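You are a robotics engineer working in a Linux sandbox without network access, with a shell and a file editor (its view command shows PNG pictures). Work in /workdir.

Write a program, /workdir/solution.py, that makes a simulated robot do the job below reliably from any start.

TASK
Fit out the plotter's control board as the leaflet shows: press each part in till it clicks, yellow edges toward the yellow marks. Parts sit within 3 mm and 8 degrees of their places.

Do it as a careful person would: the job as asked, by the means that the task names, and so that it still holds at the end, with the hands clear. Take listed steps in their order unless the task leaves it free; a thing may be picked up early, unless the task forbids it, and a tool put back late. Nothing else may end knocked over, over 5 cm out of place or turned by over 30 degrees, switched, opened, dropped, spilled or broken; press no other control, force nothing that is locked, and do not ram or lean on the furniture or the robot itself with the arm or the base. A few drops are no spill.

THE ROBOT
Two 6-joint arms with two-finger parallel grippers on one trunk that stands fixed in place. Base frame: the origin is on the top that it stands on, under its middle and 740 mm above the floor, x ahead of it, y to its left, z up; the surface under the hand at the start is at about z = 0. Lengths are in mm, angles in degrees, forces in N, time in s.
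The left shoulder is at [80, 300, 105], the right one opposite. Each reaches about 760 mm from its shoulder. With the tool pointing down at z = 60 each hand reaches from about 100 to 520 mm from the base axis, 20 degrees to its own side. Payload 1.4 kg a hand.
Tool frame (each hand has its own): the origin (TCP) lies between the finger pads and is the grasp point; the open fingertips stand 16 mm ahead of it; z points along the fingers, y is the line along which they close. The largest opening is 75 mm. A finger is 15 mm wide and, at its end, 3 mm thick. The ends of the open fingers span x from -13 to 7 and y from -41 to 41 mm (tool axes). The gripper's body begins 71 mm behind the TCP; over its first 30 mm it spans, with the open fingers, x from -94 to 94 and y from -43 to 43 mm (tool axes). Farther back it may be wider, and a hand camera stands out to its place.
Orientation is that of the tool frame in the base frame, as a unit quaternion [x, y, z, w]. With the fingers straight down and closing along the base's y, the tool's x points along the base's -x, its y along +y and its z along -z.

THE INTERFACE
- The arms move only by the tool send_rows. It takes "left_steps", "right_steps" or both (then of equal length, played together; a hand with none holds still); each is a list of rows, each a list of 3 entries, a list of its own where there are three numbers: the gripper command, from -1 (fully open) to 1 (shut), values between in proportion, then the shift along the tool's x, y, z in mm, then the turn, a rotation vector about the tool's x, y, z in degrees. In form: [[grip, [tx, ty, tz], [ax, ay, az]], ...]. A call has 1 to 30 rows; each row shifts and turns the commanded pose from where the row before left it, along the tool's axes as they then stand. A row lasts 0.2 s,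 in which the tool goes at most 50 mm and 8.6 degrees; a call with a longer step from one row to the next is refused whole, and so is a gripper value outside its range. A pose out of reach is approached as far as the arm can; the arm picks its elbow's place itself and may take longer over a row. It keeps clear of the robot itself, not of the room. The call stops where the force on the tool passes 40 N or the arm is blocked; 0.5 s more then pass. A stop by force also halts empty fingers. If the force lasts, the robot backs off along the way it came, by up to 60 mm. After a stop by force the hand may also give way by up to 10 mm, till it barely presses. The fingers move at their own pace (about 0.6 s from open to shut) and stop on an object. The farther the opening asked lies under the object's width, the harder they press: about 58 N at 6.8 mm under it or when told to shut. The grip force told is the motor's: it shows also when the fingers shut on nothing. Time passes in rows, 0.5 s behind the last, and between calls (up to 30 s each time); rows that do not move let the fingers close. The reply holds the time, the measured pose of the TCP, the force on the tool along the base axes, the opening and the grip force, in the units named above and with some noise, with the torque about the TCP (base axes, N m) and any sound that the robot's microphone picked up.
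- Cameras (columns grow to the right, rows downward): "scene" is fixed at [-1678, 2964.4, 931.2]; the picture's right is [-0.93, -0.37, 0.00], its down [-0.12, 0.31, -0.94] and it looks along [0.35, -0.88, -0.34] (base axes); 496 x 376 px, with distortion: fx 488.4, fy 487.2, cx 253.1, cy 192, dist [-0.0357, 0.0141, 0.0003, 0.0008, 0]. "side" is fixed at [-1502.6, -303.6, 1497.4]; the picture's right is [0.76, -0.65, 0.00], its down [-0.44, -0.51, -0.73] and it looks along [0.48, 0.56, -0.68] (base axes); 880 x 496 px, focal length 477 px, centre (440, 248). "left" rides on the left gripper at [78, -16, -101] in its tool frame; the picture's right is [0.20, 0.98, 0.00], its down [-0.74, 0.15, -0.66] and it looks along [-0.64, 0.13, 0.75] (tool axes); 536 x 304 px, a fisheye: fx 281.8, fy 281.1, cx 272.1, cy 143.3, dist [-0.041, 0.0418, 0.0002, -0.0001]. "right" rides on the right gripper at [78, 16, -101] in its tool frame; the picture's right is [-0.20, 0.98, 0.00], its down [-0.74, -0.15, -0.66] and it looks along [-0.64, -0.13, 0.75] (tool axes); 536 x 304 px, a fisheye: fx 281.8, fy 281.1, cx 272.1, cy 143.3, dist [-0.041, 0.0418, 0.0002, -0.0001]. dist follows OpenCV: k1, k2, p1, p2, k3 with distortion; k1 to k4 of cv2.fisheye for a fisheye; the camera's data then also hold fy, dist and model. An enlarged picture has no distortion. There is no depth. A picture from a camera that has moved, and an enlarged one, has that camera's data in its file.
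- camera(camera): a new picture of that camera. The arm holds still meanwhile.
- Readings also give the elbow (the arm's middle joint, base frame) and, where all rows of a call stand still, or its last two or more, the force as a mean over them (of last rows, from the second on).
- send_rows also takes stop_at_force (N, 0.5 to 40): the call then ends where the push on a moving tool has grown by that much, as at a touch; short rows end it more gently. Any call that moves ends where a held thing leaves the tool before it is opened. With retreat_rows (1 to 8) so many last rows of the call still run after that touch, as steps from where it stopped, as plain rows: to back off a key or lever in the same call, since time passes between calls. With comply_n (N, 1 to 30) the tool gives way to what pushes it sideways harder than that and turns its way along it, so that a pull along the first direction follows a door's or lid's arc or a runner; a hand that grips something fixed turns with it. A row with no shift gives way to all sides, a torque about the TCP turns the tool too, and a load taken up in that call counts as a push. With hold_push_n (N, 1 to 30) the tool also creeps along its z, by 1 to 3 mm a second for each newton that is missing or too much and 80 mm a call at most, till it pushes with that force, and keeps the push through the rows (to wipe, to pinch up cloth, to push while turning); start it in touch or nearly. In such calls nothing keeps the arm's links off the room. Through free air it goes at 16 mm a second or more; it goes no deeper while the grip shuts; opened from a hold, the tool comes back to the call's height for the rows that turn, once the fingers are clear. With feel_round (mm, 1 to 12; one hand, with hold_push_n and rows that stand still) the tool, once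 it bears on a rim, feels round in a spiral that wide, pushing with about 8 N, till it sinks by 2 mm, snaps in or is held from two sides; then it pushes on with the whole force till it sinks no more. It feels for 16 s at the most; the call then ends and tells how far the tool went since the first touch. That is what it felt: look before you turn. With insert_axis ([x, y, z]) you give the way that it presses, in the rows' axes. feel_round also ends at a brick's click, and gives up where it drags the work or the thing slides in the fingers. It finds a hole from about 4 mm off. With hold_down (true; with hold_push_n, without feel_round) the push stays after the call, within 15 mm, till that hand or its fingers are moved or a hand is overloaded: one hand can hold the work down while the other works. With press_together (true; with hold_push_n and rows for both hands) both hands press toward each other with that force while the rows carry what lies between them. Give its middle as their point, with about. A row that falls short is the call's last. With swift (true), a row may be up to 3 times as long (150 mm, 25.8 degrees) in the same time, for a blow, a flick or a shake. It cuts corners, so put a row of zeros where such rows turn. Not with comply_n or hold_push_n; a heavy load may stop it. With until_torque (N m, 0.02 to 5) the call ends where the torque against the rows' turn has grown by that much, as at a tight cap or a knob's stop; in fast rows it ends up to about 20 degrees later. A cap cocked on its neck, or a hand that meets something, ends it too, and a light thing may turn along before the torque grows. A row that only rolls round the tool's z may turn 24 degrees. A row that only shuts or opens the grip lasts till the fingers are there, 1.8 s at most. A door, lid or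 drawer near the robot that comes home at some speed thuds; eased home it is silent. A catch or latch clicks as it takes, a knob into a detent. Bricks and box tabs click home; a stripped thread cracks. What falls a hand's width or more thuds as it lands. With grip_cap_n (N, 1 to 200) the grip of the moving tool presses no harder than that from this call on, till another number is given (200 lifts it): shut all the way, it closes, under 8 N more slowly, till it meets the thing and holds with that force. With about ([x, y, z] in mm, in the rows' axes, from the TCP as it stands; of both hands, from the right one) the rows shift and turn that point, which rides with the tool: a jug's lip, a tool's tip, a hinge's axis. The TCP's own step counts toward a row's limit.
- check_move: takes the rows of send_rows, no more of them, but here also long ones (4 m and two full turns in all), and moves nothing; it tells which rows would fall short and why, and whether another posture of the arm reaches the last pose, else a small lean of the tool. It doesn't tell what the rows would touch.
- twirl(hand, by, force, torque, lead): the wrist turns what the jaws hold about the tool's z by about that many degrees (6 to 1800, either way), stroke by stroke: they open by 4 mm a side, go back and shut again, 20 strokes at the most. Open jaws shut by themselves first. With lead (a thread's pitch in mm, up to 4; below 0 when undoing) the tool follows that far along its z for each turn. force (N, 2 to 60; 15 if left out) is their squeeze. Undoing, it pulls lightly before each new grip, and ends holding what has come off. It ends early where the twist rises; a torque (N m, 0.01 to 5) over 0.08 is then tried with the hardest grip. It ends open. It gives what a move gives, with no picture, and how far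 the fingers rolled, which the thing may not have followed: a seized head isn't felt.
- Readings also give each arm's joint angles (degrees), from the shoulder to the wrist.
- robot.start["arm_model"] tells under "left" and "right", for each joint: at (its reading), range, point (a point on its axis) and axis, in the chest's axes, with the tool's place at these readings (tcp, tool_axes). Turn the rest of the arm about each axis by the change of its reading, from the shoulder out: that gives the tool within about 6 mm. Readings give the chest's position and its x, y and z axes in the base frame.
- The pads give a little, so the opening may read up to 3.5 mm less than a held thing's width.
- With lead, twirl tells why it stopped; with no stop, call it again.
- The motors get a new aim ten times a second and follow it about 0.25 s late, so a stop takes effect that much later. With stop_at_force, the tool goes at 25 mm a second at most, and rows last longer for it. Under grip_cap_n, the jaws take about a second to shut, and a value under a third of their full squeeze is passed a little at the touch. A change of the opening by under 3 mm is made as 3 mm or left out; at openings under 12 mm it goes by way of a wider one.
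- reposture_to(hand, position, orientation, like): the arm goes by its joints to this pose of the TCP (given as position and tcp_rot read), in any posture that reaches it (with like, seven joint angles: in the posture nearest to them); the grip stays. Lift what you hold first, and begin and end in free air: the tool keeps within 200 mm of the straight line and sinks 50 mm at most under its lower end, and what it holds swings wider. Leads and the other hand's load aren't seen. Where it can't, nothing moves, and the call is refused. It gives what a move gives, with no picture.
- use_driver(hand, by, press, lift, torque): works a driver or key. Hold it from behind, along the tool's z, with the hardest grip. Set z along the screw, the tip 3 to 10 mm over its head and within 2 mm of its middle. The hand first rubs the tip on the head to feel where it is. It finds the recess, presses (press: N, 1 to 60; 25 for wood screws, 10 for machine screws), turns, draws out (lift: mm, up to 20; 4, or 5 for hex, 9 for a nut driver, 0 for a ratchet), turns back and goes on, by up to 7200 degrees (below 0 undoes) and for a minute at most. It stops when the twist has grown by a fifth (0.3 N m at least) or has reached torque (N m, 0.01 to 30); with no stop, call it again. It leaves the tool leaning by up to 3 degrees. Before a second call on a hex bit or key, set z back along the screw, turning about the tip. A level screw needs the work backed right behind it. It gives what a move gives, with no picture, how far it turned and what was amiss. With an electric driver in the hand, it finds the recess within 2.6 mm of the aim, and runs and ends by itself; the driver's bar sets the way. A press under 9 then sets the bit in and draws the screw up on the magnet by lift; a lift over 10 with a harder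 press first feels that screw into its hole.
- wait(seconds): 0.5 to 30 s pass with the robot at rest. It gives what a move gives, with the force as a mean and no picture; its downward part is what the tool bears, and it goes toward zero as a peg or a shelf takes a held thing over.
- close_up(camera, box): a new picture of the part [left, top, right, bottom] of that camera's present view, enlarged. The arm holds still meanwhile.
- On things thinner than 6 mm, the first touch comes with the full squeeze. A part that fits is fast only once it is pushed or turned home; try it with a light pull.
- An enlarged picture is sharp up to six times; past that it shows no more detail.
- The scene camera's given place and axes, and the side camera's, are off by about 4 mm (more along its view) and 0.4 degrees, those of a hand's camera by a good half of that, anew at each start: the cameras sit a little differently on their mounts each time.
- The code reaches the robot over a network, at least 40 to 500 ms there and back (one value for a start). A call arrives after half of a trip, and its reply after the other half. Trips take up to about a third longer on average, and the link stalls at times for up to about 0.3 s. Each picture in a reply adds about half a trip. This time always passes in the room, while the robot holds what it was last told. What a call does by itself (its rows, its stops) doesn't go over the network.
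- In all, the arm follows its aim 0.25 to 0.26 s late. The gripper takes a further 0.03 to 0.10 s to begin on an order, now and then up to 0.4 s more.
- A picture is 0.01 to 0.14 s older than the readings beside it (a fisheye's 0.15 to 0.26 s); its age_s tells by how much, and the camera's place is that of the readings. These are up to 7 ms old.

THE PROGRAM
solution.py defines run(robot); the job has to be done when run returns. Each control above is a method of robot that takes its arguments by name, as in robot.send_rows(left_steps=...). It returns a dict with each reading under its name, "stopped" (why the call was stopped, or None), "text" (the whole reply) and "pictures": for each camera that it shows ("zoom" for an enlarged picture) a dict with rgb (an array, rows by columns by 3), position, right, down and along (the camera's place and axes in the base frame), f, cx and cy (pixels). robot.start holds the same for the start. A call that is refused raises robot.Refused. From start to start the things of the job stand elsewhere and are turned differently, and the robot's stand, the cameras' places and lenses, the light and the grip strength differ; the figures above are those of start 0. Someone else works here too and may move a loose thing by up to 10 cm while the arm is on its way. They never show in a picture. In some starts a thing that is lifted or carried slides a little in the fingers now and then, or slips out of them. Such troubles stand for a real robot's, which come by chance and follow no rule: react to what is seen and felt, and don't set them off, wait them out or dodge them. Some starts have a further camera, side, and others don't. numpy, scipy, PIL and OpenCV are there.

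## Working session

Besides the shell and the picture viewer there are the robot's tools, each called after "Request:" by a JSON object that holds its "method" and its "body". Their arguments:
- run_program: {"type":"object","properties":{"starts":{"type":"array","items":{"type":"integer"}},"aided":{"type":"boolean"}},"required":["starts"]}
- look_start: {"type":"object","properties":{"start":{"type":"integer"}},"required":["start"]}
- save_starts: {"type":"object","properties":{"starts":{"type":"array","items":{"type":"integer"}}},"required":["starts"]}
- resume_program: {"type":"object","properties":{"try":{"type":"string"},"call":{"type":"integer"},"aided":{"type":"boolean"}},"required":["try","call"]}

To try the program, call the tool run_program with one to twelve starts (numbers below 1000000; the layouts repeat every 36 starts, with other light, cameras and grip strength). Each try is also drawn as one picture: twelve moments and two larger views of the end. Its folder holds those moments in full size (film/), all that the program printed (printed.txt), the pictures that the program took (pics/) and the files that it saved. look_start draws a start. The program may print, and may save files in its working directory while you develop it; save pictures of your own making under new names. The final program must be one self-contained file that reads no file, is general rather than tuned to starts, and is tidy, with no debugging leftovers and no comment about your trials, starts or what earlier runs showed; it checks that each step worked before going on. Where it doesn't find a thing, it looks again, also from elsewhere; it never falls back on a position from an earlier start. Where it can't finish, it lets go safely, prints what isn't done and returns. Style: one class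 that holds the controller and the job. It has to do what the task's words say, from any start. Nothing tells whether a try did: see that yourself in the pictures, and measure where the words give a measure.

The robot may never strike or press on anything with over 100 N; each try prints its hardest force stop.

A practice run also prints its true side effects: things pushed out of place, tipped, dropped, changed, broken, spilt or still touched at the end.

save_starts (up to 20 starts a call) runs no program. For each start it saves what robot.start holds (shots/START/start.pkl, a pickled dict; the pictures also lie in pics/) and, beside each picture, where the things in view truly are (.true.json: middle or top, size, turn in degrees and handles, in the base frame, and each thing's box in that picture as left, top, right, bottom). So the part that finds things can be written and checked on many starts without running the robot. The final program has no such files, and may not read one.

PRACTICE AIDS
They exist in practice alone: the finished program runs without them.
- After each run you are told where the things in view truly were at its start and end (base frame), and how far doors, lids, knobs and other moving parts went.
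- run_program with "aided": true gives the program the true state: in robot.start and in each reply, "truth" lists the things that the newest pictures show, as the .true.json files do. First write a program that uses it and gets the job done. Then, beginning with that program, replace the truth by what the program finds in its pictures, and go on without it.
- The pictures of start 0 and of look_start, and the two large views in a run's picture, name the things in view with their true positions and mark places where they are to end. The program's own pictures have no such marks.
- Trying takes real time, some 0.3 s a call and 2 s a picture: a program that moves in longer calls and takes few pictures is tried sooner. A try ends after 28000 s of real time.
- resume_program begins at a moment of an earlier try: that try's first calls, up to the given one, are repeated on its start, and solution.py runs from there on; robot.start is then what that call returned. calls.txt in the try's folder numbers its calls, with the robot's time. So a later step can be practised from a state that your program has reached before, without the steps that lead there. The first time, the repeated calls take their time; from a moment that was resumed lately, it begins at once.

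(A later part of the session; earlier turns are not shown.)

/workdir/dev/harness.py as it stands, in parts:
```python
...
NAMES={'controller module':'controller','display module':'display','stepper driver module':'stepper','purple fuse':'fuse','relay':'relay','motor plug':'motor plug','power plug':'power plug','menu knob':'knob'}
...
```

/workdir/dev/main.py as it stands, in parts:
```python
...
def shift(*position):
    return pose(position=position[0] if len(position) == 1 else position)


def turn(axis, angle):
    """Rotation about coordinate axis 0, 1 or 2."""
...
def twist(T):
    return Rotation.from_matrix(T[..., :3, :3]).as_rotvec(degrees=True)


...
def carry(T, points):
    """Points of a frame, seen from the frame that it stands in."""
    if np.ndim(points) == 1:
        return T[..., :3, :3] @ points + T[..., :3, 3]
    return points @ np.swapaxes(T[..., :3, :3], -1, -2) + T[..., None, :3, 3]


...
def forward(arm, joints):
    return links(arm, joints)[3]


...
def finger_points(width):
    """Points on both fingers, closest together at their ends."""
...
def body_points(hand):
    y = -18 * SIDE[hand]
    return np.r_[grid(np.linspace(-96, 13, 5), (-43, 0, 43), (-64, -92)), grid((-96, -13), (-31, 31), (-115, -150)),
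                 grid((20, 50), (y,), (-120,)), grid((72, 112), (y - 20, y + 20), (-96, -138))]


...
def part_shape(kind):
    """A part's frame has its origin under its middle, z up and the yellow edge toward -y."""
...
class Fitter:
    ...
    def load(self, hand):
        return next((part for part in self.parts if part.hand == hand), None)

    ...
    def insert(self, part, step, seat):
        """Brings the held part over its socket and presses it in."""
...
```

```bash
cd /workdir; cat src/q_fit.py src/h_grasp.py src/z_run.py
```

```text
    # ------------------------------------------------------------ fitting parts

    def watch(self, part, T):
        """Brings the other camera to where it sees the held part at T, across the line of sight of the hand's own.
        Returns the hands whose cameras have it in view."""
        hand, other, point = part.hand, OTHER[part.hand], carry(T, part.shape.centre)
        low, high = backward(self.arm[hand], shift(np.outer((0, 30), Z)) @ T @ inv(part.held))
        postures = np.array([low, high, low - 30 * jacobian(self.arm[hand], low) @ Z / STIFFNESS])
        arm, raised = self.arm_solids(hand, low), self.arm_solids(hand, high)
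        own, corners = unit(point - carry(T @ inv(part.held), self.mount[hand][:3, 3])), carry(T, part.shape.corners)
        options = np.concatenate([self.vantages(other, point, distance, (18, 60), 2500) for distance in (215, 270, 340, 420)])
        options = options[(self.clearance(other, options, np.r_[arm, raised]) > 32) & (apart(other, options, postures) > 30)]
        eyes, solids = (forward(self.arm[other], options) @ self.mount[other])[:, :3, 3], np.r_[arm, near(self.lying(), point, 60)]
        cost = 30 * (unit(point - eyes) @ own) ** 2 + norm(point - eyes) / 30 + self.effort(other, options)
        best = np.argsort(cost)[:120]
        cost = cost[best] + [40 * hidden(eye, corners, solids, -.5).mean() for eye in eyes[best]]
        for k in best[np.argsort(cost)[:3]]:
            with suppress(Setback):
                self.travel(other, options[k])
                return hand, other
        return hand,

    def sight_socket(self, hand, seat):
        """A close look at a socket, and the board's place as this hand finds it."""
        view = self.picture(hand, carry(self.board @ seat, 12 * Z), 62)
        masked = self.masked(view, with_board=False)
        found = refine(board_shape(), [masked], belief(self.board, 2.5, .4), reaches=(14, 10, 6, 4, 3, 2))
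        if found.fit < .5:
            found = hunt(board_shape(), masked, belief(self.board, 4, .6))
        if found.fit < .45:
            raise Setback('the socket is not to be seen')
        return view, found.T

    def on_board(self, view, board, part):
        """The view with the board and the other parts as things that may hide this one."""
        view = self.masked(view, part, False)
        view.blockers = np.r_[view.blockers, near(placed(board, board_shape().solids), middle(part), 45)]
        return view

    def sight_fit(self, part, seat, hands, doubt=1):
        """Finds with these hands' cameras how the part sits in the fingers, and where its seat is for the hand that has it."""
        (own, board), views = self.sight_socket(part.hand, seat), []
        for hand in hands[1:]:
            with suppress(Setback):
                other, seen = self.sight_socket(hand, seat)
                other.eye = board @ inv(seen) @ other.eye
                views.append(other)
        known = belief(own.tool @ part.held, doubt, 1.5 * doubt)
        part.T = known.T
        views = [self.on_board(view, board, part) for view in (own, *views)]
        found = refine(part.shape, views, known, reaches=(8, 5, 3, 2, 2))
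        if doubt > 1 or found.fit < .6:
            for first, second in itertools.permutations(views * 2 if len(views) == 1 else views):
                start = hunt(part.shape, second, loosened(hunt(part.shape, first, known), 1.5, 1.5)).T
                found = max(found, refine(part.shape, views, known, start, (5, 3, 2, 2)), key=lambda each: each.fit)
        if found.fit < .45:
            raise Setback('the part does not sit in the fingers as it should')
        part.T = found.T
        same = all(right_way_round(part, part.T, view) for view in views)
        part.held = inv(own.tool) @ part.T
        if not same:
            raise Setback('the part is the wrong way round')
        return board @ seat

    def land(self, part, goal, drifts, tolerance):
        """Sets the held part on its socket's rim, again and again till it comes to stand right above the goal.
        Each aim allows for the drifts that there were before."""
        hand, foot, rim = part.hand, part.held[:3, 3], KINDS[part.kind].shoulder
        for count in range(16):
            aim = nudge(shift(rim * Z) @ goal @ inv(part.held), -np.mean(drifts, 0) * (1, 1, 0, 1, 1, 1), foot)
            rise = carry(aim, foot)[2] + 3 - carry(self.tool(hand), foot)[2]
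            self.follow(hand, backward(self.arm[hand], np.array([shift(rise * Z) @ self.tool(hand), shift(3 * Z) @ aim, aim])))
            self.bear(hand, self.joints(hand), -6 * Z, 2)
            drifts.append(difference(self.tool(hand), aim, foot))
            part.T = self.tool(hand) @ part.held
            if astray(part, goal) < tolerance + .04 * count:
                return

    def press(self, hand):
        """Presses straight down, ever harder, till there is a click."""
        start = self.tool(hand)
        for force in np.unique(np.minimum((14, 22, 28, 34), strength(self.arm[hand], self.joints(hand)))):
            joints = backward(self.arm[hand], shift((self.tool(hand) - start)[2, 3] * Z) @ start)
            if not self.bear(hand, joints, -force * Z, 4) or self.clicked:
                break
        self.anchor(hand)

    def insert(self, part, step, seat):
        """Brings the held part over its socket and presses it in."""
        hand, rim, goal = part.hand, KINDS[part.kind].shoulder, self.board @ seat
        self.park(OTHER[hand])
        self.travel(hand, backward(self.arm[hand], shift(0, 0, headroom(part.shape, goal)) @ goal @ inv(part.held)))
        self.check_hold(part)
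        if not self.inspect(hand, part, (1, .4, 1, 1, 3, 1)):
            raise Setback('the part is the wrong way round')
        hands = self.watch(part, shift(0, 0, rim) @ goal)
        self.glide(hand, shift(0, 0, rim + 14) @ goal @ inv(part.held))
        goal, self.clicked = self.sight_fit(part, seat, hands, 2), False
        aim, aside, presses = shift(0, 0, rim + 3) @ goal @ inv(part.held), np.zeros(2), 0
        self.glide(hand, aim, 5)
        drifts = [difference(self.tool(hand), aim, part.held[:3, 3])]
        for count in range(12):
            self.land(part, shift(*aside, 0) @ goal, drifts, .5 if count else .8)
            goal = self.sight_fit(part, seat, hands)
            if astray(part, shift(*aside, 0) @ goal) < .75 + .06 * count or entered(part, goal):
                self.press(hand)
                goal = goal if self.clicked else self.sight_fit(part, seat, hands, 2)
                if self.clicked or presses and entered(part, goal):
                    self.let_go(part)
                    return self.confirm(part, step, seat)
                presses += 1
                aside = (.3 + .15 * presses) * unit(self.random.normal(0, .4, 2) - (part.T - goal)[:2, 3])
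            if presses > 5:
                break
        self.lift(hand, HOVER)
        raise Setback(f'the {part.kind} does not go in')

    def confirm(self, part, step, seat):
        """Looks whether a part that has clicked sits home in its socket. Otherwise it counts as loose, to be taken anew."""
        eyes = []
        for _ in range(4 * self.clicked):
            view, board = self.sight_socket(self.face(middle(part), eyes), seat)
            found = rated(part.shape, self.on_board(view, board, part), board @ seat @ shift(Z), (.5, .5, 2), 3)
            error = inv(board @ seat) @ found.T
            if found.good and norm(error[:3, 3]) < 2.5 and error[2, 2] > np.cos(np.radians(6)):
                part.T, part.step = self.board @ seat, step
                return
            eyes.append(view.eye[:3, 3])
        raise Setback(f'the {part.kind} does not sit in its socket')

    # ------------------------------------------------------------ the job

    def in_the_way(self, goal, part):
        """A loose part that lies too near to where another is to go."""
        corners = carry(goal, np.r_[part.shape.corners, [part.shape.centre]])
        return next((other for other in self.loose() if other is not part
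                     and min(gap(corners, placed(other.T, other.shape.solids)).min(),
                             gap(carry(other.T, other.shape.corners), placed(goal, part.shape.solids)).min()) < 12), None)

    def deliver(self, part, step):
        """Makes the next move with a held part: fits it, or gets a better hold for that."""
        seats, way = seats_of(*STEPS[step]), one_way(inv(part.held), part.width + .8)
        part.moves += 1
        if part.moves > 6:
            return self.set_aside(part)
        goals = self.board @ seats
        direct = self.placing(part.hand, part, way, goals)[:, 0] + 25 * part.misses
        if direct.min() > 45:
            relays = self.relays(part, goals, 800)
            costs = self.prospects(part.hand, part, way, goals, relays)[1][0]
            if costs.min(initial=np.inf) < direct.min() and self.pass_on(part, relays[OTHER[part.hand]], costs):
                return
        if direct.min() > 100:
            return self.set_aside(part)
        part.misses += 1
        self.insert(part, step, seats[direct.argmin()])

    def fetch(self, choice, goals):
        """Takes the handiest of some parts for a goal. Where none can be brought there, moves one to a better place."""
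        for count, places in (60, goals), (250, goals), (60, self.resting_places(choice[0], 12)):
            relays = self.relays(choice[0], places, count)
            (_, hand, way), part = min(((self.pickup(part, places, relays, count), part) for part in choice), key=lambda plan: plan[0][0])
            if hand and self.setbacks % 5 < 4:
                return self.take(hand, part, way)
        self.setbacks += 1
        self.shove(part)

    def advance(self, step):
        """Makes the next move toward one of the leaflet's steps."""
        kind, goals = STEPS[step][0], self.board @ seats_of(*STEPS[step])
        held = next((part for part in self.parts if part.hand), None)
        choice = [part for part in self.loose() if part.kind == kind]
        stuck = [part for part in self.loose() if self.jammed(part)]
        if held:
            wanted = held.kind == kind and not self.in_the_way(goals[0], held)
            return self.deliver(held, step) if wanted else self.set_aside(held)
        if stuck:
            return self.ease(min(stuck, key=lambda part: way_out(part.kind, inv(self.board) @ part.T)))
        if not choice:
            self.search()
            raise Setback(f'no {kind} is to be found')
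        other = self.in_the_way(goals[0], new_part(kind, goals[0]))
        if other and other.kind != kind:
            return self.fetch([other], self.resting_places(other, 12))
        self.fetch([other] if other else choice, goals)

    def recover(self):
        """Lifts the hands clear and looks again for the parts that are in doubt."""
        for hand in SIDE:
            if hand in self.unsure:
                self.anchor(hand)
            rise = CRUISE + 10 - self.tool(hand)[2, 3]
            if rise > 12:
                with suppress(Setback):
                    self.lift(hand, rise)
        doubtful = [part for part in self.loose() if not part.sure]
        for part in doubtful:
            self.forget(part)
        for part in doubtful:
            with suppress(Setback):
                found = self.examine(np.minimum(middle(part), (np.inf, np.inf, 30)), [part.kind], ())[0]
                if found:
                    self.study(found)
        if doubtful and self.missing():
            self.search(middle(doubtful[0]))

    def accomplish(self, step):
        """Works toward a step till it is done, and tries anew after setbacks."""
        self.setbacks = 0
        for _ in range(200):
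            if any(part.step == step for part in self.parts):
                return
            try:
                self.recover()
                self.advance(step)
            except self.troubles:
                self.setbacks += 1
                if self.setbacks > 20:
                    raise
        raise Setback(f'the {STEPS[step][0]} gets no nearer to its socket')

    def finish(self):
        """Leaves the hands empty and clear."""
        for _ in range(3):
            with suppress(*self.troubles):
                for part in self.parts:
                    if part.hand:
                        self.set_aside(part)
        for hand in SIDE:
            for _ in range(3):
                with suppress(*self.troubles):
                    self.park(hand)

    def work(self):
        try:
            self.calibrate()
            self.search()
            for step in range(len(STEPS)):
                self.accomplish(step)
        except self.troubles as trouble:
            print('Stopped:', trouble)
        self.finish()
        for step in sorted(set(range(len(STEPS))) - {part.step for part in self.parts}):
            print(f'Not done: step {step + 1}, the {STEPS[step][0]}.')
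# ---------------------------------------------------------------- ways to hold a part

def grasps_along(shape, axis):
    """For grasps that close along an axis, yields the tool's pose, the width held, a cost for how loosely it is held,
    and how far the fingertips reach over what they touch."""
    across = [axis - 2, axis - 1]
    low, high = shape.low[:, across], shape.high[:, across]
    cells = grid(*(np.arange(a + .4, b, 1.) for a, b in zip(low.min(0), high.max(0))))
    covers = (np.abs(2 * cells[:, None] - low - high) < np.maximum(high - low, 1.05)).all(2)
    cells, covers = cells[covers.any(1)], covers[covers.any(1)]
    sturdy = covers & ((shape.high - shape.low).min(1) > 1) & (shape.material[:-1] != M.pins)
    tops, bottoms = (np.array([np.where(blocks, end, -99).max(1) for blocks in (covers, sturdy)], 'f4')
                     for end in (shape.high[:, axis], -shape.low[:, axis]))
    for sign, angle in itertools.product((1, -1), np.radians(np.arange(0, 360, 15))):
        y, z = sign * np.eye(3)[axis], np.array([np.cos(angle), np.sin(angle)]) @ np.eye(3)[across]
        R = np.array([np.cross(y, z), y, z]).T
        flat, centre = (cells @ R[across][:, ::2]).astype('f4'), shape.centre @ R
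        depths = np.arange(flat[:, 1].min() - TIP + 3.2, flat[:, 1].max() - 8)
        places = grid(centre[0] + np.arange(-15, 14, 3.), depths).astype('f4')
        px, pz = np.moveaxis(flat - places[:, None], -1, 0)
        inset = np.minimum(np.minimum(6.8 - px, TIP - pz), (px + 5 + .8 * (TIP - pz)) * .78)
        top, bottom = (np.where(inset > -1.3, ends[0], -99).max(1) for ends in (tops, bottoms))
        touch = (inset > 1) & (pz > -6) & (tops[1] > top[:, None] - .8) & (bottoms[1] > bottom[:, None] - .8)
        area = touch.sum(1) + 1e-6
        middle = touch @ cells / area[:, None]
        radius = np.sqrt(np.abs(touch @ (cells ** 2).sum(1) / area - (middle ** 2).sum(1))) * np.minimum(area / 40, 1) ** .3
        cost = (4 * np.maximum(4.4 - radius, 0) ** 2 + .02 * norm(middle - shape.centre[across]) ** 2
                + .12 * ((touch * px).sum(1) / area) ** 2 + 60 / area)
        overlap = np.where(touch, TIP + .5 - pz, 0).max(1)
        for width in np.unique(top + bottom):
            costs = np.where(top + bottom == width, cost, np.inf).reshape(-1, len(depths))
            shallower = np.minimum.accumulate(np.c_[np.full(len(costs), 26), costs[:, :-1]], 1)
            for k in np.flatnonzero(costs < shallower - 1):
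                yield pose(R, np.eye(3)[axis] * (top[k] - bottom[k]) / 2 + R[:, ::2] @ places[k]), float(width), cost[k], overlap[k]


@lru_cache(None)
def grasps(kind):
    """The ways to hold a part, in its own frame."""
    rows = [row for axis in range(1 if kind == 'knob' else 3) for row in grasps_along(part_shape(kind), axis)]
    if kind == 'knob':
        rows = [(turn(2, angle) @ tool, width, cost + tool[1, 3] ** 2, overlap)
                for tool, width, cost, overlap in rows if abs(tool[1, 3] + 9 * tool[1, 2]) < 2 for angle in range(0, 180, 30)]
    return Record(**dict(zip(('tool', 'width', 'cost', 'overlap'), map(np.array, zip(*rows)))))


def some(ways, index):
    return Record(**{name: values[index] for name, values in vars(ways).items()})


def cheapest(ways, cost, count, random, variety=2.):
    """A varied choice of the grasps with the least cost, which is added to their own."""
    total = ways.cost + cost
    index = np.argsort(total + variety * random.gumbel(size=len(total)))[:min(count, np.isfinite(total).sum())]
    return some(Record(**{**vars(ways), 'cost': total}), index)


def one_way(tool, width):
    return Record(tool=tool[None], width=np.array([width]), cost=np.zeros(1))


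def hand_points(hand, tools, widths):
    """Points on the fingers and the gripper's body for several poses and openings."""
    points = np.r_[finger_points(0), body_points(hand)]
    sides = np.r_[np.repeat([.5, -.5], len(finger_points(0)) // 2), np.zeros(len(body_points(hand)))]
    return carry(tools, points + np.multiply.outer(widths, sides)[..., None] * Y)


def reserve(hand):
    """How much farther off than its fingertips each of the hand's points is to keep."""
    return np.clip(.1 * (4 - hand_points(hand, np.eye(4), 0)[:, 2]), 0, 8)


def near(solids, point, distance):
    return solids[(solids @ np.r_[point, 1]).max(1) < distance]


def room(hand, tools, widths, solids):
    """The least gap between the hand and the solids or the bench top."""
    points, extra = hand_points(hand, tools, widths), reserve(hand)
    tips, middle = extra < 2.1, tools[:, :3, 3].mean(0)
    spread = norm(tools[:, :3, 3] - middle).max()
    gaps = np.concatenate([gap(points[:, which], near(solids, middle, spread + distance)) for which, distance in ((tips, 55), (~tips, 190))], 1)
    return np.minimum((gaps - np.r_[extra[tips], extra[~tips]]).min(1), (points[..., 2] - extra + 1.5).min(1))


def screened(shape, hand, ways, eye):
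    """For each grasp, the share of the part that the hand's fingers hide from an eye."""
    corners = shape.centre + .9 * grid(*zip(shape.low.min(0) - shape.centre, shape.high.max(0) - shape.centre))
    points = carry(inv(ways.tool), (corners + np.multiply.outer((3, 8, 16, 30, 50), unit(eye - corners))).reshape(-1, 3))
    points[..., 1] = np.abs(points[..., 1]) - ways.width[:, None] / 2
    return (gap(points, gripper_solids(hand, 0)[:8:2]) < 0).reshape(len(points), 5, 8).any(1).mean(1)


def passing(shape, giver, giving, taking):
    """For each grasp of the giver and each of the other hand, the cost of passing a part between them."""
    taker, cost = OTHER[giver], np.full((len(giving.width), len(taking.width)), np.inf)
    inner, extra = hand_points(giver, np.eye(4), 0)[:, 1:2] == 0, 1.5 * reserve(giver)
    points = np.where(inner, *(hand_points(giver, giving.tool, giving.width + play) for play in (-1, 4))).astype('f4')
    tips = extra < 3.1
    for k, (tool, width) in enumerate(zip(taking.tool, taking.width)):
        solids = placed(tool, gripper_solids(taker, round(width) - 1))
        solids = np.r_[solids, placed(tool, gripper_solids(taker, round(width) + 10)[:8])]
        index = np.nonzero(giving.tool[:, :3, 2] @ tool[:3, 2] < .3)[0]
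        space = (gap(points[index][:, tips], solids[[0, 1, 2, 3, 12, 13, 14, 15]]) - extra[tips]).min(1)
        index, space = index[space > 1], space[space > 1]
        space = np.minimum(space, (gap(points[index][:, ~tips], solids) - extra[~tips]).min(1))
        index, space = index[space > 1], space[space > 1]
        unseen = screened(shape, giver, some(giving, index), carry(tool, np.array([78., 0, -130])))
        cost[index, k] = (20 / space + 4 * (1 + giving.tool[index, :3, 2] @ tool[:3, 2]) + 60 * np.maximum(unseen - .25, 0)
                          + 2 * max(7.5 - taking.overlap[k], 0) ** 2)
    return cost
def run(robot):
    Fitter(robot).work()
```

```bash
cd /workdir; cat dev/harness.py; cat dev/tp.py; ls shots | tr '\n' ' '; ls runs | tail -30
```

```text
import os,sys,pickle,time,json,traceback
os.environ['OMP_NUM_THREADS']='1'
from main import *
import main
cv2.setNumThreads(1)
np.set_printoptions(suppress=True,precision=1,linewidth=200)
NAMES={'controller module':'controller','display module':'display','stepper driver module':'stepper','purple fuse':'fuse','relay':'relay','motor plug':'motor plug','power plug':'power plug','menu knob':'knob'}
class Tap:
    def __init__(s,robot,dev): s.robot=robot; s.dev=dev; s.start=robot.start; s.Refused=robot.Refused; s.calls=0; s.f=open('moves.pkl','wb')
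    def __getattr__(s,name):
        def call(**k):
            s.calls+=1
            try: r=getattr(s.robot,name)(**k)
            except s.Refused as e: s.dev.log('  REFUSED',name,str(e)[:150]); raise
            for t in r.get('truth') or []: s.dev.see(t)
            s.dev.last_truth=r.get('truth') or s.dev.last_truth
            if name=='check_move':
                if 'would meet' in r['text']: s.dev.log('  check:',r['text'][:150])
            elif name not in('camera','close_up'):
                pickle.dump((s.calls,name,k,{a:b for a,b in r.items() if a not in('pictures',)},{h:c.copy() for h,c in s.dev.command.items()}),s.f); s.f.flush()
                odd=[l for l in r['text'].split('\n') if not l.startswith(('time','left_','right_','chest','stops so far','left joints allow','right joints allow'))]
                if odd: s.dev.log('  >>',' | '.join(odd)[:200].replace('; the commanded pose is now the measured one',''))
            return r
        return call
def bare(v):
    return v and Record(**{**vars(v),'cache':{}})
def up(T): return T[2,:3]
_scored=main.scored; LAST=[]
def scored_(shape,view,found):
    r=_scored(shape,view,found); LAST.append(r); del LAST[:-60]; return r
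main.scored=scored_
_refine=main.refine; RLAST=[]
def refine_(*a,**k):
    r=_refine(*a,**k); RLAST.append(r); del RLAST[:-5]; return r
main.refine=refine_
def sc(r): return 'fit %.2f col %.2f yel %.0f sh %.2f n%d'%(r.fit,r.colour,r.yellow,r.share,r.count)
class TimeUp(Exception): pass
class GiveUp(Exception): pass
class Dev(Fitter):
    def see(s,t):
        s.known=[u for u in s.known if not(u['name']==t['name'] and norm(np.subtract(u['centre'],t['centre']))<4)]+[t]
    n=0; tag=''; last_truth=[]; stop_at=None
    def __init__(s,robot,state=None):
        s.logf=open('log.txt','w'); s.t0=time.time(); s.truth={}; s.fitsf=open('fits.pkl','wb')
        now=robot.start
        tap=Tap(robot,s)
        if state: tap.start=pickle.load(open(os.path.dirname(state)+'/start.pkl','rb'))
        s.known=list(tap.start.get('truth') or []); super().__init__(tap)
        pickle.dump({k:v for k,v in tap.start.items()},open('start.pkl','wb'))
        if state:
            s.load(state); tap.calls=s.calls_
            if 'left_position' in now: s.readings=now
    def log(s,*a):
        print(f"[{s.readings['time']:.0f} c{s.robot.calls} v{s.n-1}]",*a,file=s.logf,flush=True)
    def picture(s,hand,target=None,radius=0.):
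        v=super().picture(hand,target,radius); v.n=s.n; v.tag=s.tag; v.target=target; v.mount=s.mount[hand].copy(); v.call=s.robot.calls; v.truth=s.last_truth
        w=bare(v); w.rgb=cv2.imencode('.jpg',v.rgb,[1,97])[1]; w.blockers=v.blockers
        pickle.dump(w,open(f'view{s.n:03d}.pkl','wb')); s.n+=1
        return v
    def fitted(s,kind,T,**k): pickle.dump((s.n-1,kind,T.copy(),k),s.fitsf); s.fitsf.flush()
    def near_truth(s,kind,c,fresh=False):
        t=[t for t in (s.last_truth if fresh else s.known) if NAMES.get(t['name'])==kind]
        if not t: return '-'
        t=min(t,key=lambda t:norm(t['centre']-c)); return f"d{(c-t['centre']).round().astype(int)} tilt {t.get('tilt')} yaw {t.get('yaw')}"
    def pp(s,p): return f"{p.kind} {middle(p).round().astype(int)} up{up(p.T)} low {lowest(p.shape,p.T):.1f} y{p.yellow:.1f} | {s.near_truth(p.kind,middle(p))}"
    def calibrate(s):
        s.tag='calib'; super().calibrate(); s.log('calibrated',s.board[:2,3],len(s.sightings)); s.save('calib.pkl')
    def overlook(s,w,e):
        s.tag='over'; v=super().overlook(w,e); s.log('overlook',v[0].hand,v[0].eye[:3,3].round()); return v
    def examine(s,point,kinds,earlier):
        s.tag='exam'; p,e=super().examine(point,kinds,earlier)
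        if p: s.fitted(p.kind,p.T)
        s.log('examine',point.round(),kinds,'best %.2f'%max(r.score for r in LAST[-8*len(kinds):]),s.pp(p) if p else 'NONE '+s.near_truth(kinds[0],point)); return p,e
    def study(s,p):
        s.tag='study'; super().study(p); s.fitted(p.kind,p.T); s.log('  study','ok' if p.sure else 'FAILED',s.pp(p))
    def search(s,*a,**k):
        s.log('search',a); super().search(*a,**k); s.log('searched; missing',dict(s.missing()),'holders',list(s.holders))
    def track(s,hand,p,*a):
        s.tag='track'; T=p.T
        try: super().track(hand,p,*a)
        finally: s.fitted(p.kind,LAST[-1].T,prior=T); s.log('    track',sc(LAST[-1]),difference(p.T,T,p.shape.centre))
    def inspect(s,hand,p,*a):
        s.tag='inspect'; T=p.held
        try: return super().inspect(hand,p,*a)
        finally: s.fitted(p.kind,LAST[-1].T,held=p.held); s.log('    inspect',sc(LAST[-1]),difference(p.held,T,p.shape.centre),'y%.1f'%p.yellow)
    def take(s,hand,p,way):
        s.log('  take',hand,s.pp(p),'w %.1f cost %.0f'%(way.width,way.cost),'down %.2f'%(p.T@way.tool)[2,2]); super().take(hand,p,way)
    def clasp(s,hand,p,way):
        e=difference(s.tool(hand),p.T@way.tool)
        s.shut=[]
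        try: super().clasp(hand,p,way)
        finally: s.log('    clasp w %.1f/%.1f'%(s.shut[0] if s.shut else -1,way.width),'now %.1f'%s.width(hand),'ov %.1f'%way.overlap,'err',(p.T@way.tool)[:3,:3].T@e[:3],'sag',s.sag[hand])
    shut=[]
    def set_width(s,hand,w,**k):
        super().set_width(hand,w,**k); s.shut=s.shut+[s.width(hand)]
    def hand_over(s,p,way,j):
        s.log('  hand_over',p.hand,'w %.1f cost %.0f'%(way.width,way.cost),'angle %.0f'%np.degrees(np.arccos(inv(p.held)[:3,2]@way.tool[:3,2])),j.round()); super().hand_over(p,way,j)
    def set_aside(s,p): s.log('  set_aside',p.kind); super().set_aside(p)
    def sight_socket(s,hand,seat):
        s.tag='seat'; v,B=super().sight_socket(hand,seat); s.fitted('board',B); s.pair=(getattr(s,'pair',[])+[(v,B,RLAST[-1].fit)])[-2:]; return v,B
    def sight_fit(s,p,seat,hands,doubt=1):
        held=p.held; s.pair=[]
        try: g=super().sight_fit(p,seat,hands,doubt)
        finally:
            if s.pair:
                (v0,B0,f0),(v1,B1,f1)=s.pair[0],s.pair[-1]
                pickle.dump((v0.n,p.kind,p.T.copy(),{}),s.fitsf); s.fitted(p.kind,B1@inv(B0)@p.T)
        e=inv(g)@p.T
        s.log('    fit b %.2f %.2f p %.2f'%(f0,f1,max(r.fit for r in RLAST[-1:])),'rel',e[:3,3],twist(e),'held',difference(p.held,held,p.shape.centre)[:3],'F',s.readings[p.hand+'_force']); return g
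    def land(s,p,goal,drifts,tol):
        n=len(drifts); super().land(p,goal,drifts,tol)
        s.log('    land',len(drifts)-n,'astray %.2f'%astray(p,goal),' '.join('%.1f,%.1f'%(d[0],d[1]) for d in drifts[n-(n==1):]))
    def watch(s,p,T):
        r=super().watch(p,T); c=carry(T,p.shape.centre); e=s.eye(OTHER[p.hand])[:3,3]-c; o=unit(carry(T@inv(p.held),s.mount[p.hand][:3,3])-c)
        s.log('    watch',len(r),'d %.0f el %.2f own el %.2f cos %.2f'%(norm(e),unit(e)[2],o[2],unit(e)@o)); return r
    def wait(s,t):
        super().wait(t); s.log('      wait',[(s.width(h),round(s.tool(h)[2,3],1),s.readings[h+'_force'][2]) for h in SIDE])
        if time.time()-s.t0>s.limit: raise TimeUp
    def sight_jam(s,h,p):
        s.tag='jam'
        try: B,T=super().sight_jam(h,p)
        finally: s.fitted(p.kind,LAST[-1].T)
        s.log('  jam',p.kind,T[:2,3],'%.0f out %.1f'%(twist(T)[2],way_out(p.kind,T)),sc(LAST[-1]),s.near_truth(p.kind,middle(p),True)); return B,T
    def stroke_grip(s,k):
        r=super().stroke_grip(k); s.log('    stroke',k.line[:2,1],'brace %.1f back %.1f'%(k.brace,k.back),r and (r[0],round(r[2],1))); return r
    def shove(s,p): s.log('  shove',s.pp(p)); super().shove(p)
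    def pokes(s,h,*a): r=super().pokes(h,*a); s.log('    pokes',h,len(r[0])); return r
    def confirm(s,p,*a):
        try: super().confirm(p,*a)
        finally: s.fitted(p.kind,LAST[-1].T); s.log('  confirm',p.step,s.clicked,sc(LAST[-1]),s.near_truth(p.kind,middle(p),True))
    def bear(s,hand,j,force,*a,**k):
        r=super().bear(hand,j,force,*a,**k)
        if norm(force)>7: s.log('    bear',force,difference(s.tool(hand),forward(s.arm[hand],j))[:3],s.readings[hand+'_force'])
        return r
    def insert(s,p,step,seat):
        T=s.board@seat@inv(p.held); s.log('  insert',p.hand,p.kind,'down %.2f str %.0f'%(T[2,2],strength(s.arm[p.hand],backward(s.arm[p.hand],T)))); super().insert(p,step,seat)
    limit=1e9; patience=99
    def advance(s,step):
        if time.time()-s.t0>s.limit: raise TimeUp
        if s.setbacks>s.patience: raise GiveUp
        s.save(f'state{s.robot.calls:04d}.pkl'); s.log('STEP',step,STEPS[step][0],'cpu %.0f real %.0f'%(time.process_time(),time.time()-s.t0))
        try: super().advance(step)
        except s.troubles as e: s.log('  SETBACK',repr(e)[:110],[f.name for f in traceback.extract_tb(e.__traceback__) if 'main' in f.filename][1:]); raise
    def recover(s):
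        try: super().recover()
        except s.troubles as e: s.log('  SETBACK in recover',repr(e)[:110],[f.name for f in traceback.extract_tb(e.__traceback__) if 'main' in f.filename]); raise
    def save(s,name):
        s.calls_=s.robot.calls
        d={k:v for k,v in vars(s).items() if k not in('robot','troubles','logf','fitsf','t0','pair')}
        d['readings']={k:v for k,v in s.readings.items() if k!='pictures'}
        d['parts']=[Record(**{**vars(p),'shape':None,'view':bare(p.view) if not p.sure else None}) for p in s.parts]; d['overviews']=[bare(v) for v in s.overviews]
        pickle.dump(d,open(name,'wb'))
    def load(s,name):
        if name in SIDE: return Fitter.load(s,name)
        vars(s).update(pickle.load(open(name,'rb')))
        for p in s.parts: vars(p).update({**vars(new_part(p.kind,p.T)),**vars(p),'shape':part_shape(p.kind)})
def surveyed(robot,cls=Dev):
    f=cls(robot); index=json.load(open('/workdir/dev/states/index.json')); fl=float(robot.start['pictures']['scene']['position'][0])
    f.number=next(k for k,v in index.items() if v==fl)
    keep={k:getattr(f,k) for k in('readings','command','unsure','grip','n')}
    f.load(f'/workdir/dev/states/{f.number}.pkl'); vars(f).update(keep)
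    for h in SIDE: f.park(h)
    return f
def fresh(limit=2000,patience=5):
    def body(f):
        f.calibrate(); f.search(); f.save('survey.pkl'); steps(f,limit=limit,patience=patience)
    return guarded(body,Dev)
def guarded(body,make=surveyed):
    def run(robot):
        f=make(robot)
        try: body(f)
        except TimeUp: f.log('TIME UP')
        except Exception: f.log('EXC',traceback.format_exc()[-900:])
        f.log('END cpu %.0f real %.0f mem %.0f'%(time.process_time(),time.time()-f.t0,__import__('resource').getrusage(0).ru_maxrss/1024))
    return run
def steps(f,which=range(12),limit=2400,patience=5):
    f.limit,f.patience=limit,patience
    for step in which:
        try: f.accomplish(step)
        except GiveUp:
            f.log('GAVE UP',step); f.finish()
            f.parts=[p for p in f.parts if not(p.step is None and f.jammed(p))]
    f.finish(); f.log('DONE',sorted(p.step for p in f.parts if p.step is not None))
from dv import *
up=lambda T:T[2,:3]
from harness import NAMES
def state(n):
    st=load(glob.glob(f'/workdir/runs/03[23]_start{n}/start.pkl')[0] if glob.glob(f'/workdir/runs/03[23]_start{n}/start.pkl') else sorted(glob.glob(f'/workdir/runs/02[4-9]_start{n}/start.pkl'))[-1])
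    f=Fitter(Record(start=st,Refused=KeyError)); vars(f).update(load(f'/workdir/dev/states/{n}.pkl'))
    for p in f.parts: vars(p).update({**vars(new_part(p.kind,p.T)),**vars(p),'shape':part_shape(p.kind)})
    return f
if __name__=='__main__':
  print({k:len(grasps(k).cost) for k in KINDS})
  for n in map(int,sys.argv[1:]):
    f=state(n); out=[]; t=time.time(); f.parts_=list(f.parts)
    for step,(kind,x,y) in enumerate(STEPS):
        goals=f.board@seats_of(kind,x,y); ch=[p for p in f.loose() if p.kind==kind]
        if not ch: out.append(f'{kind[:4]}:none'); continue
        rel=f.relays(ch[0],goals); (c,h,w),p=min(((f.pickup(p,goals,rel),p) for p in ch),key=lambda a:a[0][0])
        out.append(f'{kind[:4]}:{c:.0f}'+(str(middle(p).round().astype(int).tolist())+'%.1f'%p.T[2,2] if c>80 else '')); p.T=goals[0]; p.step=step
    print(n,' '.join(out),'%.0fs'%(time.time()-t),flush=True)
def at(d,c):
    f=Fitter(Record(Refused=KeyError,start=load(f'/workdir/runs/{d}/start.pkl'))); vars(f).update(load(f'/workdir/runs/{d}/state{c:04d}.pkl'))
    for p in f.parts: vars(p).update({**vars(new_part(p.kind,p.T)),**vars(p),'shape':part_shape(p.kind)})
    return f
0 1 10 11 12 128 13 14 15 16 17 18 19 2 20 3 32 33 34 35 4 5 56 6 7 8 9 92 041_start3
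041_start5
041_start7
041_start8
042_start10
042_start14
042_start15
042_start17
042_start18
042_start19
042_start3
042_start7
042_start8
042_start9
043_start14
043_start19
043_start3
043_start9
044_start20
044_start21
044_start22
044_start23
044_start24
044_start25
044_start26
044_start27
044_start28
044_start29
044_start30
044_start31
```

```bash
cd /workdir; ls shots/20 shots/20/pics; python3 - <<'E'
import json,glob,pickle,numpy as np
np.set_printoptions(suppress=True,precision=1,linewidth=200)
for n in [20,56,92,128,32,33,34,35,0,1]:
    st=pickle.load(open(f'shots/{n}/start.pkl','rb'))
    print(n,st['left_position'],st['right_position'],st['left_joint angles'],st['right_joint angles'],list(st['pictures']), np.array(st['pictures']['scene']['position']))
    seen={}
    for f in glob.glob(f'shots/{n}/pics/*.true.json'):
        d=json.load(open(f))
        for t in (d if isinstance(d,list) else d.get('things',d)):
            seen[(t['name'],tuple(np.round(t.get('centre',t.get('top')))))]=t
    for k,t in seen.items():
        if n in(20,56) or 'board' in k[0] or 'leaf' in k[0]: print('   ',k[0],t.get('centre'),t.get('yaw'),t.get('size'))
E
```

```text
shots/20:
pics
start.pkl

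shots/20/pics:
000_left.json
000_left.png
000_left.true.json
000_right.json
000_right.png
000_right.true.json
000_scene.json
000_scene.png
000_scene.true.json
000_side.json
000_side.png
000_side.true.json
20 [238.6, 461.3, 117.7] [396.7, -296.2, 120.4] [-36.0, 0.7, 0.0, 105.6, 73.8, 89.9, -36.0] [0.5, 26.2, 0.0, 73.5, 82.0, 89.7, 0.5] ['scene', 'right', 'left', 'side'] [-2651.1   875.1   590.1]
    controller module [287.0, 176.0, 14.0] 103.0 [44.0, 18.0, 18.0]
    display module [721.0, -185.0, 8.0] 104.0 [38.0, 29.0, 16.0]
    stepper driver module [386.0, 6.0, 13.0] -117.0 [15.0, 21.0, 25.0]
    stepper driver module [272.0, 15.0, 10.0] 110.0 [15.0, 21.0, 25.0]
    relay [375.0, -321.0, 8.0] 120.0 [16.0, 22.0, 32.0]
    motor plug [350.0, -421.0, 7.0] -176.0 [22.0, 13.0, 24.0]
    motor plug [583.0, -131.0, 7.0] 24.0 [22.0, 13.0, 24.0]
    motor plug [526.0, -87.0, 7.0] -136.0 [22.0, 13.0, 24.0]
    power plug [504.0, -24.0, 6.0] 65.0 [13.0, 13.0, 24.0]
    menu knob [424.0, 56.0, 9.0] 110.0 [19.0, 19.0, 18.0]
    parts holder [534.0, -301.0, 8.0] -45.0 [176.0, 120.0, 15.0]
    parts holder [192.0, 169.0, 8.0] -25.0 [176.0, 120.0, 15.0]
    leaflet [519.0, 180.0, 133.0] -39.0 [420.0, 193.0, 265.0]
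56 [238.6, 461.5, 117.8] [397.3, -296.1, 120.7] [-36.0, 0.7, 0.0, 105.6, 73.7, 89.9, -36.0] [0.5, 26.3, 0.0, 73.4, 82.1, 89.7, 0.5] ['scene', 'right', 'left', 'side'] [-2506.3  -414.4   834.2]
    controller module [287.0, 176.0, 14.0] 103.0 [44.0, 18.0, 18.0]
    display module [721.0, -185.0, 8.0] 104.0 [38.0, 29.0, 16.0]
    stepper driver module [386.0, 6.0, 13.0] -117.0 [15.0, 21.0, 25.0]
    relay [375.0, -321.0, 8.0] 120.0 [16.0, 22.0, 32.0]
    motor plug [350.0, -421.0, 7.0] -176.0 [22.0, 13.0, 24.0]
    motor plug [583.0, -131.0, 7.0] 24.0 [22.0, 13.0, 24.0]
    motor plug [526.0, -87.0, 7.0] -136.0 [22.0, 13.0, 24.0]
    power plug [504.0, -24.0, 6.0] 65.0 [13.0, 13.0, 24.0]
    menu knob [424.0, 56.0, 9.0] 110.0 [19.0, 19.0, 18.0]
    parts holder [534.0, -301.0, 8.0] -45.0 [176.0, 120.0, 15.0]
    parts holder [192.0, 169.0, 8.0] -25.0 [176.0, 120.0, 15.0]
    leaflet [519.0, 180.0, 133.0] -39.0 [420.0, 193.0, 265.0]
92 [238.5, 461.3, 117.6] [396.7, -295.9, 120.7] [-36.0, 0.7, 0.0, 105.6, 73.7, 89.9, -36.0] [0.5, 26.2, 0.0, 73.5, 82.0, 89.7, 0.5] ['scene', 'right', 'left', 'side'] [-3343.8  1041.5  1409.5]
    leaflet [519.0, 180.0, 133.0] -39.0 [420.0, 193.0, 265.0]
128 [238.5, 461.3, 117.7] [397.1, -295.9, 120.5] [-36.0, 0.7, 0.0, 105.6, 73.8, 89.9, -36.0] [0.5, 26.3, 0.0, 73.4, 82.1, 89.7, 0.5] ['scene', 'right', 'left', 'side'] [-2610.3   856.    788.6]
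    leaflet [519.0, 180.0, 133.0] -39.0 [420.0, 193.0, 265.0]
32 [396.4, 295.8, 119.8] [396.3, -296.7, 125.4] [0.4, 25.4, 0.0, 74.8, 80.9, 89.5, 0.5] [0.4, 26.0, 0.0, 72.7, 82.9, 89.8, 0.5] ['scene', 'right', 'left', 'side'] [-2157.3  1462.6   870.9]
    leaflet [610.0, -46.0, 133.0] -73.0 [420.0, 193.0, 265.0]
33 [397.6, 296.2, 108.0] [397.5, -296.3, 120.8] [0.5, 25.2, 0.0, 77.7, 77.8, 89.7, 0.5] [0.4, 26.2, 0.0, 73.5, 81.9, 89.7, 0.4] ['scene', 'right', 'left', 'side'] [-1740.4  2303.5   554.8]
    leaflet [630.0, 209.0, 133.0] -87.0 [420.0, 193.0, 265.0]
34 [396.3, 295.9, 114.8] [397.6, -296.0, 120.9] [0.5, 25.3, 0.0, 76.1, 79.7, 89.7, 0.5] [0.4, 26.2, 0.0, 73.5, 81.8, 89.6, 0.4] ['scene', 'right', 'left', 'side'] [ 673.4 2072.2  731.3]
    leaflet [659.0, 77.0, 133.0] -89.0 [420.0, 193.0, 265.0]
35 [398.3, 296.0, 117.6] [396.7, -295.8, 120.6] [0.4, 25.3, 0.0, 75.3, 80.0, 89.7, 0.6] [0.5, 26.3, 0.0, 73.5, 82.0, 89.6, 0.4] ['scene', 'right', 'left', 'side'] [-1537.   1907.8   941.5]
    leaflet [596.0, -107.0, 133.0] -87.0 [420.0, 193.0, 265.0]
0 [396.3, 295.9, 114.8] [397.5, -296.3, 120.7] [0.5, 25.3, 0.0, 76.1, 79.7, 89.7, 0.5] [0.4, 26.2, 0.0, 73.5, 81.9, 89.5, -0.3] ['scene', 'right', 'left', 'side'] [-1678.   2964.4   931.2]
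    leaflet [658.0, 79.0, 133.0] -91.0 [420.0, 193.0, 265.0]
1 [396.5, 296.4, 118.8] [397.0, -296.4, 121.6] [0.4, 25.3, 0.0, 75.1, 80.6, 89.8, 0.6] [0.4, 26.2, 0.0, 73.3, 82.1, 89.8, 0.7] ['scene', 'right', 'left', 'side'] [-665.1 2759.6  570.6]
    leaflet [647.0, -30.0, 133.0] -93.0 [420.0, 193.0, 265.0]
```

```bash
cd /workdir; python3 - <<'E'
import cv2,glob,numpy as np
ims=[cv2.imread(f) for f in sorted(glob.glob('shots/20/pics/*.png'))]
print([ (f) for f in sorted(glob.glob('shots/20/pics/*.png'))])
W=1100
out=[cv2.resize(i,(W//2*1,int(i.shape[0]*W/2/i.shape[1]))) for i in ims]
H=max(o.shape[0] for o in out)
out=[np.pad(o,((0,H-o.shape[0]),(0,0),(0,0))) for o in out]
while len(out)<4: out.append(out[0]*0)
cv2.imwrite('/tmp/a.png',np.vstack([np.hstack(out[:2]),np.hstack(out[2:4])]))
E
```

```text
['shots/20/pics/000_left.png', 'shots/20/pics/000_right.png', 'shots/20/pics/000_scene.png', 'shots/20/pics/000_side.png']
```

View /tmp/a.png

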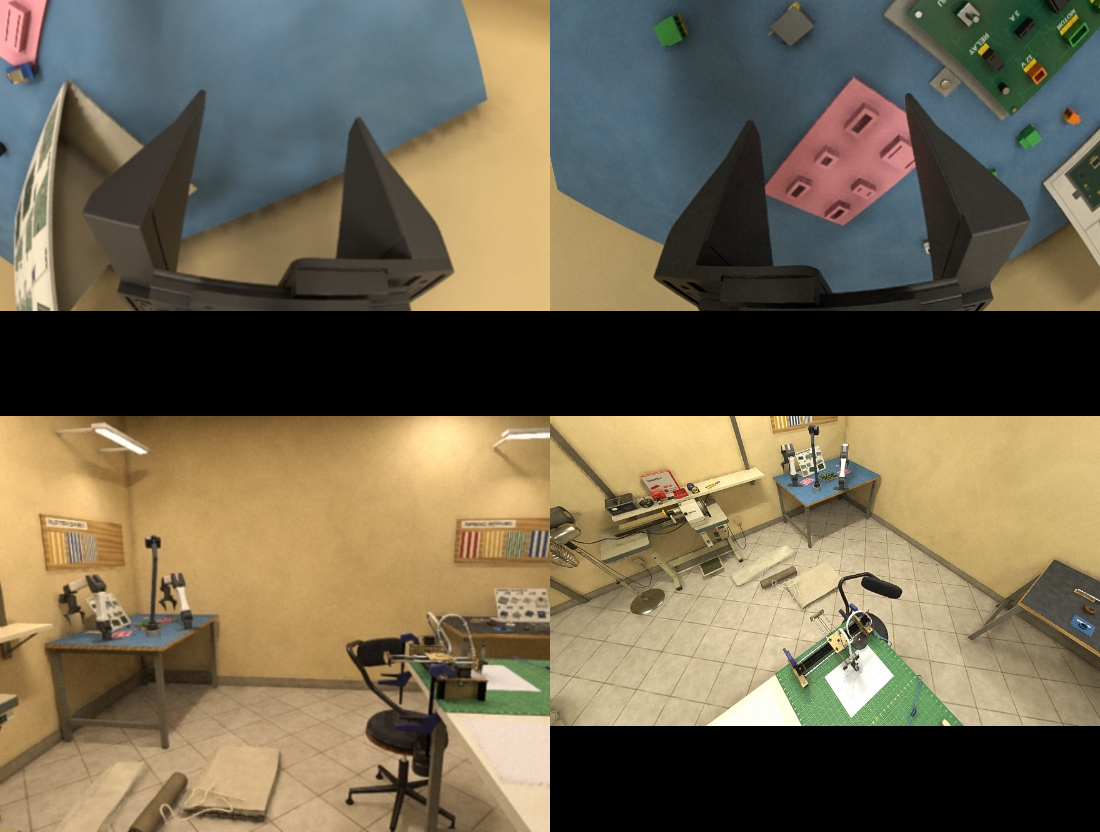

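```bash
cd /workdir/dev; cat > /tmp/lay.py <<'E'
import sys; sys.path.insert(0,'/workdir/dev')
from tp import *
import json,re
rows=[];allp=[]
for n in range(36):
    fs=sorted(glob.glob(f'/workdir/runs/04[0-4]_start{n}/survey.pkl'))+glob.glob(f'/workdir/dev/states/{n}.pkl')
    sts=sorted(glob.glob(f'/workdir/runs/0[34]*_start{n}/start.pkl'))
    if not fs and n!=20: print(n,'none'); continue
    if n==20:
        B=shift(343,-110,18)@turn(2,-45); known=[]
        for f in glob.glob(f'/workdir/shots/{n}/pics/*.true.json'):
            d=json.load(open(f)); known+=(d if isinstance(d,list) else d.get('things',d))
        parts=[np.array(t['centre']) for t in known if t['name'] in NAMES]
    else:
        d=load(fs[0]); B=d['board']; known=d.get('known',[]); parts=[carry(p.T,part_shape(p.kind).centre) for p in d['parts']]
        if n==28: parts.append(np.array([-21,-308,8.]))
    L=[t for t in known if t['name']=='leaflet']
    H={tuple(np.round(t['centre'])):t for t in known if t['name']=='parts holder'}
    P=carry(inv(B),np.array(parts,float)); allp+=list(P)
    print(n,'board',B[:2,3].round(),'leaf',[(carry(inv(B),np.array(t['centre'],float))[:2].round(),round(t['yaw']-twist(B)[2])) for t in L[:1]],'hold',[(carry(inv(B),np.array(t['centre'],float))[:2].round().tolist(),round(t['yaw']-twist(B)[2])) for t in H.values()][:2],'x',P[:,0].min().round(),P[:,0].max().round(),'y',P[:,1].min().round(),P[:,1].max().round())
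P=np.array(allp); print(len(P)); print(np.percentile(P[:,0],[0,1,5,25,50,75,95,99,100])); print(np.percentile(P[:,1],[0,1,5,25,50,75,95,99,100]))
im=np.full((450,750,3),255,'u1')
for p in P: cv2.circle(im,(int(p[0]/2+375),int(225-p[1]/2)),2,(0,0,0),-1)
cv2.rectangle(im,(375-56,225-37),(375+56,225+37),(0,160,0)); cv2.imwrite('/tmp/a.png',im)
for q in PARKED,LOOKOUT:
    T=forward(NOMINAL['left'],q); pts=carry(T,np.r_[finger_points(75),body_points('left')]); r=np.hypot(pts[:,0]-60,pts[:,1]-300)
    print(T[:3,3],T[:3,2],'rmax',r.max(),'z at rmax',pts[r.argmax(),2],'zmin',pts[:,2].min())
E
python3 /tmp/lay.py
```

```text
0 board [325.  31.] leaf [(array([-48., 333.]), -1)] hold [([-303.0, 16.0], -6), ([245.0, 9.0], -2)] x -326.0 288.0 y -197.0 181.0
1 board [ 337. -119.] leaf [(array([-89., 310.]), -3)] hold [([-269.0, -22.0], 0), ([271.0, -22.0], 0)] x -440.0 369.0 y -176.0 257.0
2 board [322. -73.] leaf [(array([ 19., 320.]), -3)] hold [([263.0, -91.0], -8), ([-273.0, -7.0], 0)] x -413.0 377.0 y -170.0 131.0
3 board [328.  33.] leaf [(array([-30., 310.]), -5)] hold [([-267.0, -13.0], 0), ([273.0, -13.0], 0)] x -351.0 363.0 y -180.0 139.0
4 board [319. 232.] leaf [(array([-13., 345.]), 0)] hold [([-235.0, -64.0], -18), ([272.0, -4.0], 0)] x -386.0 210.0 y -236.0 184.0
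5 board [ 325. -171.] leaf [(array([-32., 313.]), 5)] hold [([-299.0, 52.0], 29), ([269.0, -10.0], 0)] x -235.0 422.0 y -190.0 171.0
6 board [313.  81.] leaf [(array([  0., 325.]), 2)] hold [([263.0, -76.0], 33), ([-269.0, 2.0], 0)] x -384.0 364.0 y -167.0 246.0
7 board [ 285. -118.] leaf [(array([ 95., 317.]), -1)] hold [([-260.0, -34.0], 0), ([272.0, -20.0], 0)] x -335.0 232.0 y -254.0 208.0
8 board [274.  27.] leaf [(array([-71., 337.]), -1)] hold [([-273.0, -9.0], 0), ([267.0, -9.0], 0)] x -414.0 399.0 y -47.0 177.0
9 board [ 320. -169.] leaf [(array([-53., 324.]), -2)] hold [([-269.0, -5.0], 0), ([238.0, -20.0], -7)] x -303.0 258.0 y -226.0 218.0
10 board [324.  29.] leaf [(array([-93., 289.]), 7)] hold [([247.0, -13.0], -12), ([-303.0, -91.0], -18)] x -391.0 386.0 y -196.0 194.0
11 board [320.  28.] leaf [(array([ 18., 336.]), 2)] hold [([-259.0, 37.0], -24), ([268.0, -5.0], 0)] x -272.0 254.0 y -220.0 193.0
12 board [333. 131.] leaf [(array([ 12., 318.]), -4)] hold [([-279.0, -124.0], -17), ([294.0, 17.0], 3)] x -378.0 342.0 y -218.0 110.0
13 board [271.  80.] leaf [(array([ 98., 319.]), -5)] hold [([-270.0, -6.0], 0), ([255.0, 51.0], 5)] x -393.0 341.0 y -168.0 184.0
14 board [332. -72.] leaf [(array([ 70., 275.]), 3)] hold [([-307.0, -54.0], 6), ([315.0, -43.0], -12)] x -332.0 304.0 y -182.0 151.0
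15 board [331. 132.] leaf [(array([ 51., 290.]), -12)] hold [([-255.0, -120.0], 0), ([276.0, -37.0], 3)] x -354.0 428.0 y -120.0 129.0
16 board [277. -19.] leaf [(array([ 24., 327.]), 2)] hold [([-269.0, -12.0], 0), ([271.0, -12.0], 0)] x -139.0 414.0 y -191.0 190.0
17 board [317. -20.] leaf [(array([ 95., 322.]), 5)] hold [([-270.0, -2.0], 0), ([270.0, -2.0], 0)] x -416.0 177.0 y -249.0 141.0
18 board [321. -69.] leaf [(array([126., 326.]), -4)] hold [([271.0, -6.0], 0), ([-269.0, -6.0], 0)] x -472.0 442.0 y -200.0 145.0
19 board [283. 181.] leaf [(array([-66., 298.]), 2)] hold [([296.0, 19.0], 0), ([-269.0, -18.0], 0)] x -239.0 457.0 y -167.0 211.0
20 board [ 343. -110.] leaf [(array([-81., 330.]), 6)] hold [([270.0, 0.0], 0), ([-304.0, 91.0], 20)] x -242.0 320.0 y -215.0 214.0
21 board [278.  31.] leaf [(array([134., 288.]), 10)] hold [([271.0, -13.0], 0), ([-313.0, -59.0], 7)] x -329.0 407.0 y -164.0 169.0
22 board [324. -21.] leaf [(array([ 79., 326.]), -2)] hold [([-286.0, -114.0], 8), ([269.0, -9.0], 0)] x -320.0 432.0 y -187.0 174.0
23 board [321. -21.] leaf [(array([ 45., 341.]), -2)] hold [([-271.0, -6.0], 0), ([280.0, -57.0], -3)] x -283.0 267.0 y -205.0 150.0
24 board [317.  31.] leaf [(array([ 32., 325.]), -1)] hold [([-269.0, -2.0], 0), ([274.0, -3.0], 0)] x -378.0 430.0 y -229.0 165.0
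25 board [275.  81.] leaf [(array([-52., 284.]), 2)] hold [([288.0, 3.0], 0), ([-269.0, -10.0], 0)] x -341.0 393.0 y -186.0 208.0
26 board [338.  30.] leaf [(array([ 10., 314.]), 2)] hold [([270.0, -23.0], 0), ([-318.0, 24.0], 1)] x -405.0 395.0 y -190.0 183.0
27 board [325. -21.] leaf [(array([-108.,  303.]), 10)] hold [([-259.0, 76.0], 7), ([273.0, 20.0], -3)] x -310.0 377.0 y -194.0 145.0
28 board [243. -69.] leaf [(array([122., 282.]), 1)] hold [([271.0, -28.0], 0), ([-294.0, 5.0], -7)] x -247.0 261.0 y -264.0 150.0
29 board [329.  78.] leaf [(array([-100.,  324.]), -3)] hold [([-268.0, 8.0], -2), ([294.0, -12.0], -1)] x -331.0 336.0 y -145.0 204.0
30 board [317. -72.] leaf [(array([-30., 288.]), -6)] hold [([-252.0, -17.0], 2), ([256.0, 3.0], 0)] x -376.0 337.0 y -192.0 136.0
31 board [323. 231.] leaf [(array([-79., 287.]), -13)] hold [([-269.0, -8.0], 0), ([291.0, -20.0], -1)] x -336.0 378.0 y -244.0 118.0
32 none
33 none
34 none
35 none
409
[-471.8 -412.5 -330.7 -139.    37.   173.   350.2  427.5  457.3]
[-264.1 -235.2 -191.7  -91.3   58.3  129.6  180.7  214.3  257. ]
[250.4 283.3 224.9] [ 0.5 -0.  -0.9] rmax 254.61126930948413 z at rmax 321.3884403090814 zmin 207.9810213981156
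[234.7 125.3 140.3] [ 0.1 -0.1 -1. ] rmax 338.1102600321618 z at rmax 212.0696983070859 zmin 123.70643052725134
```

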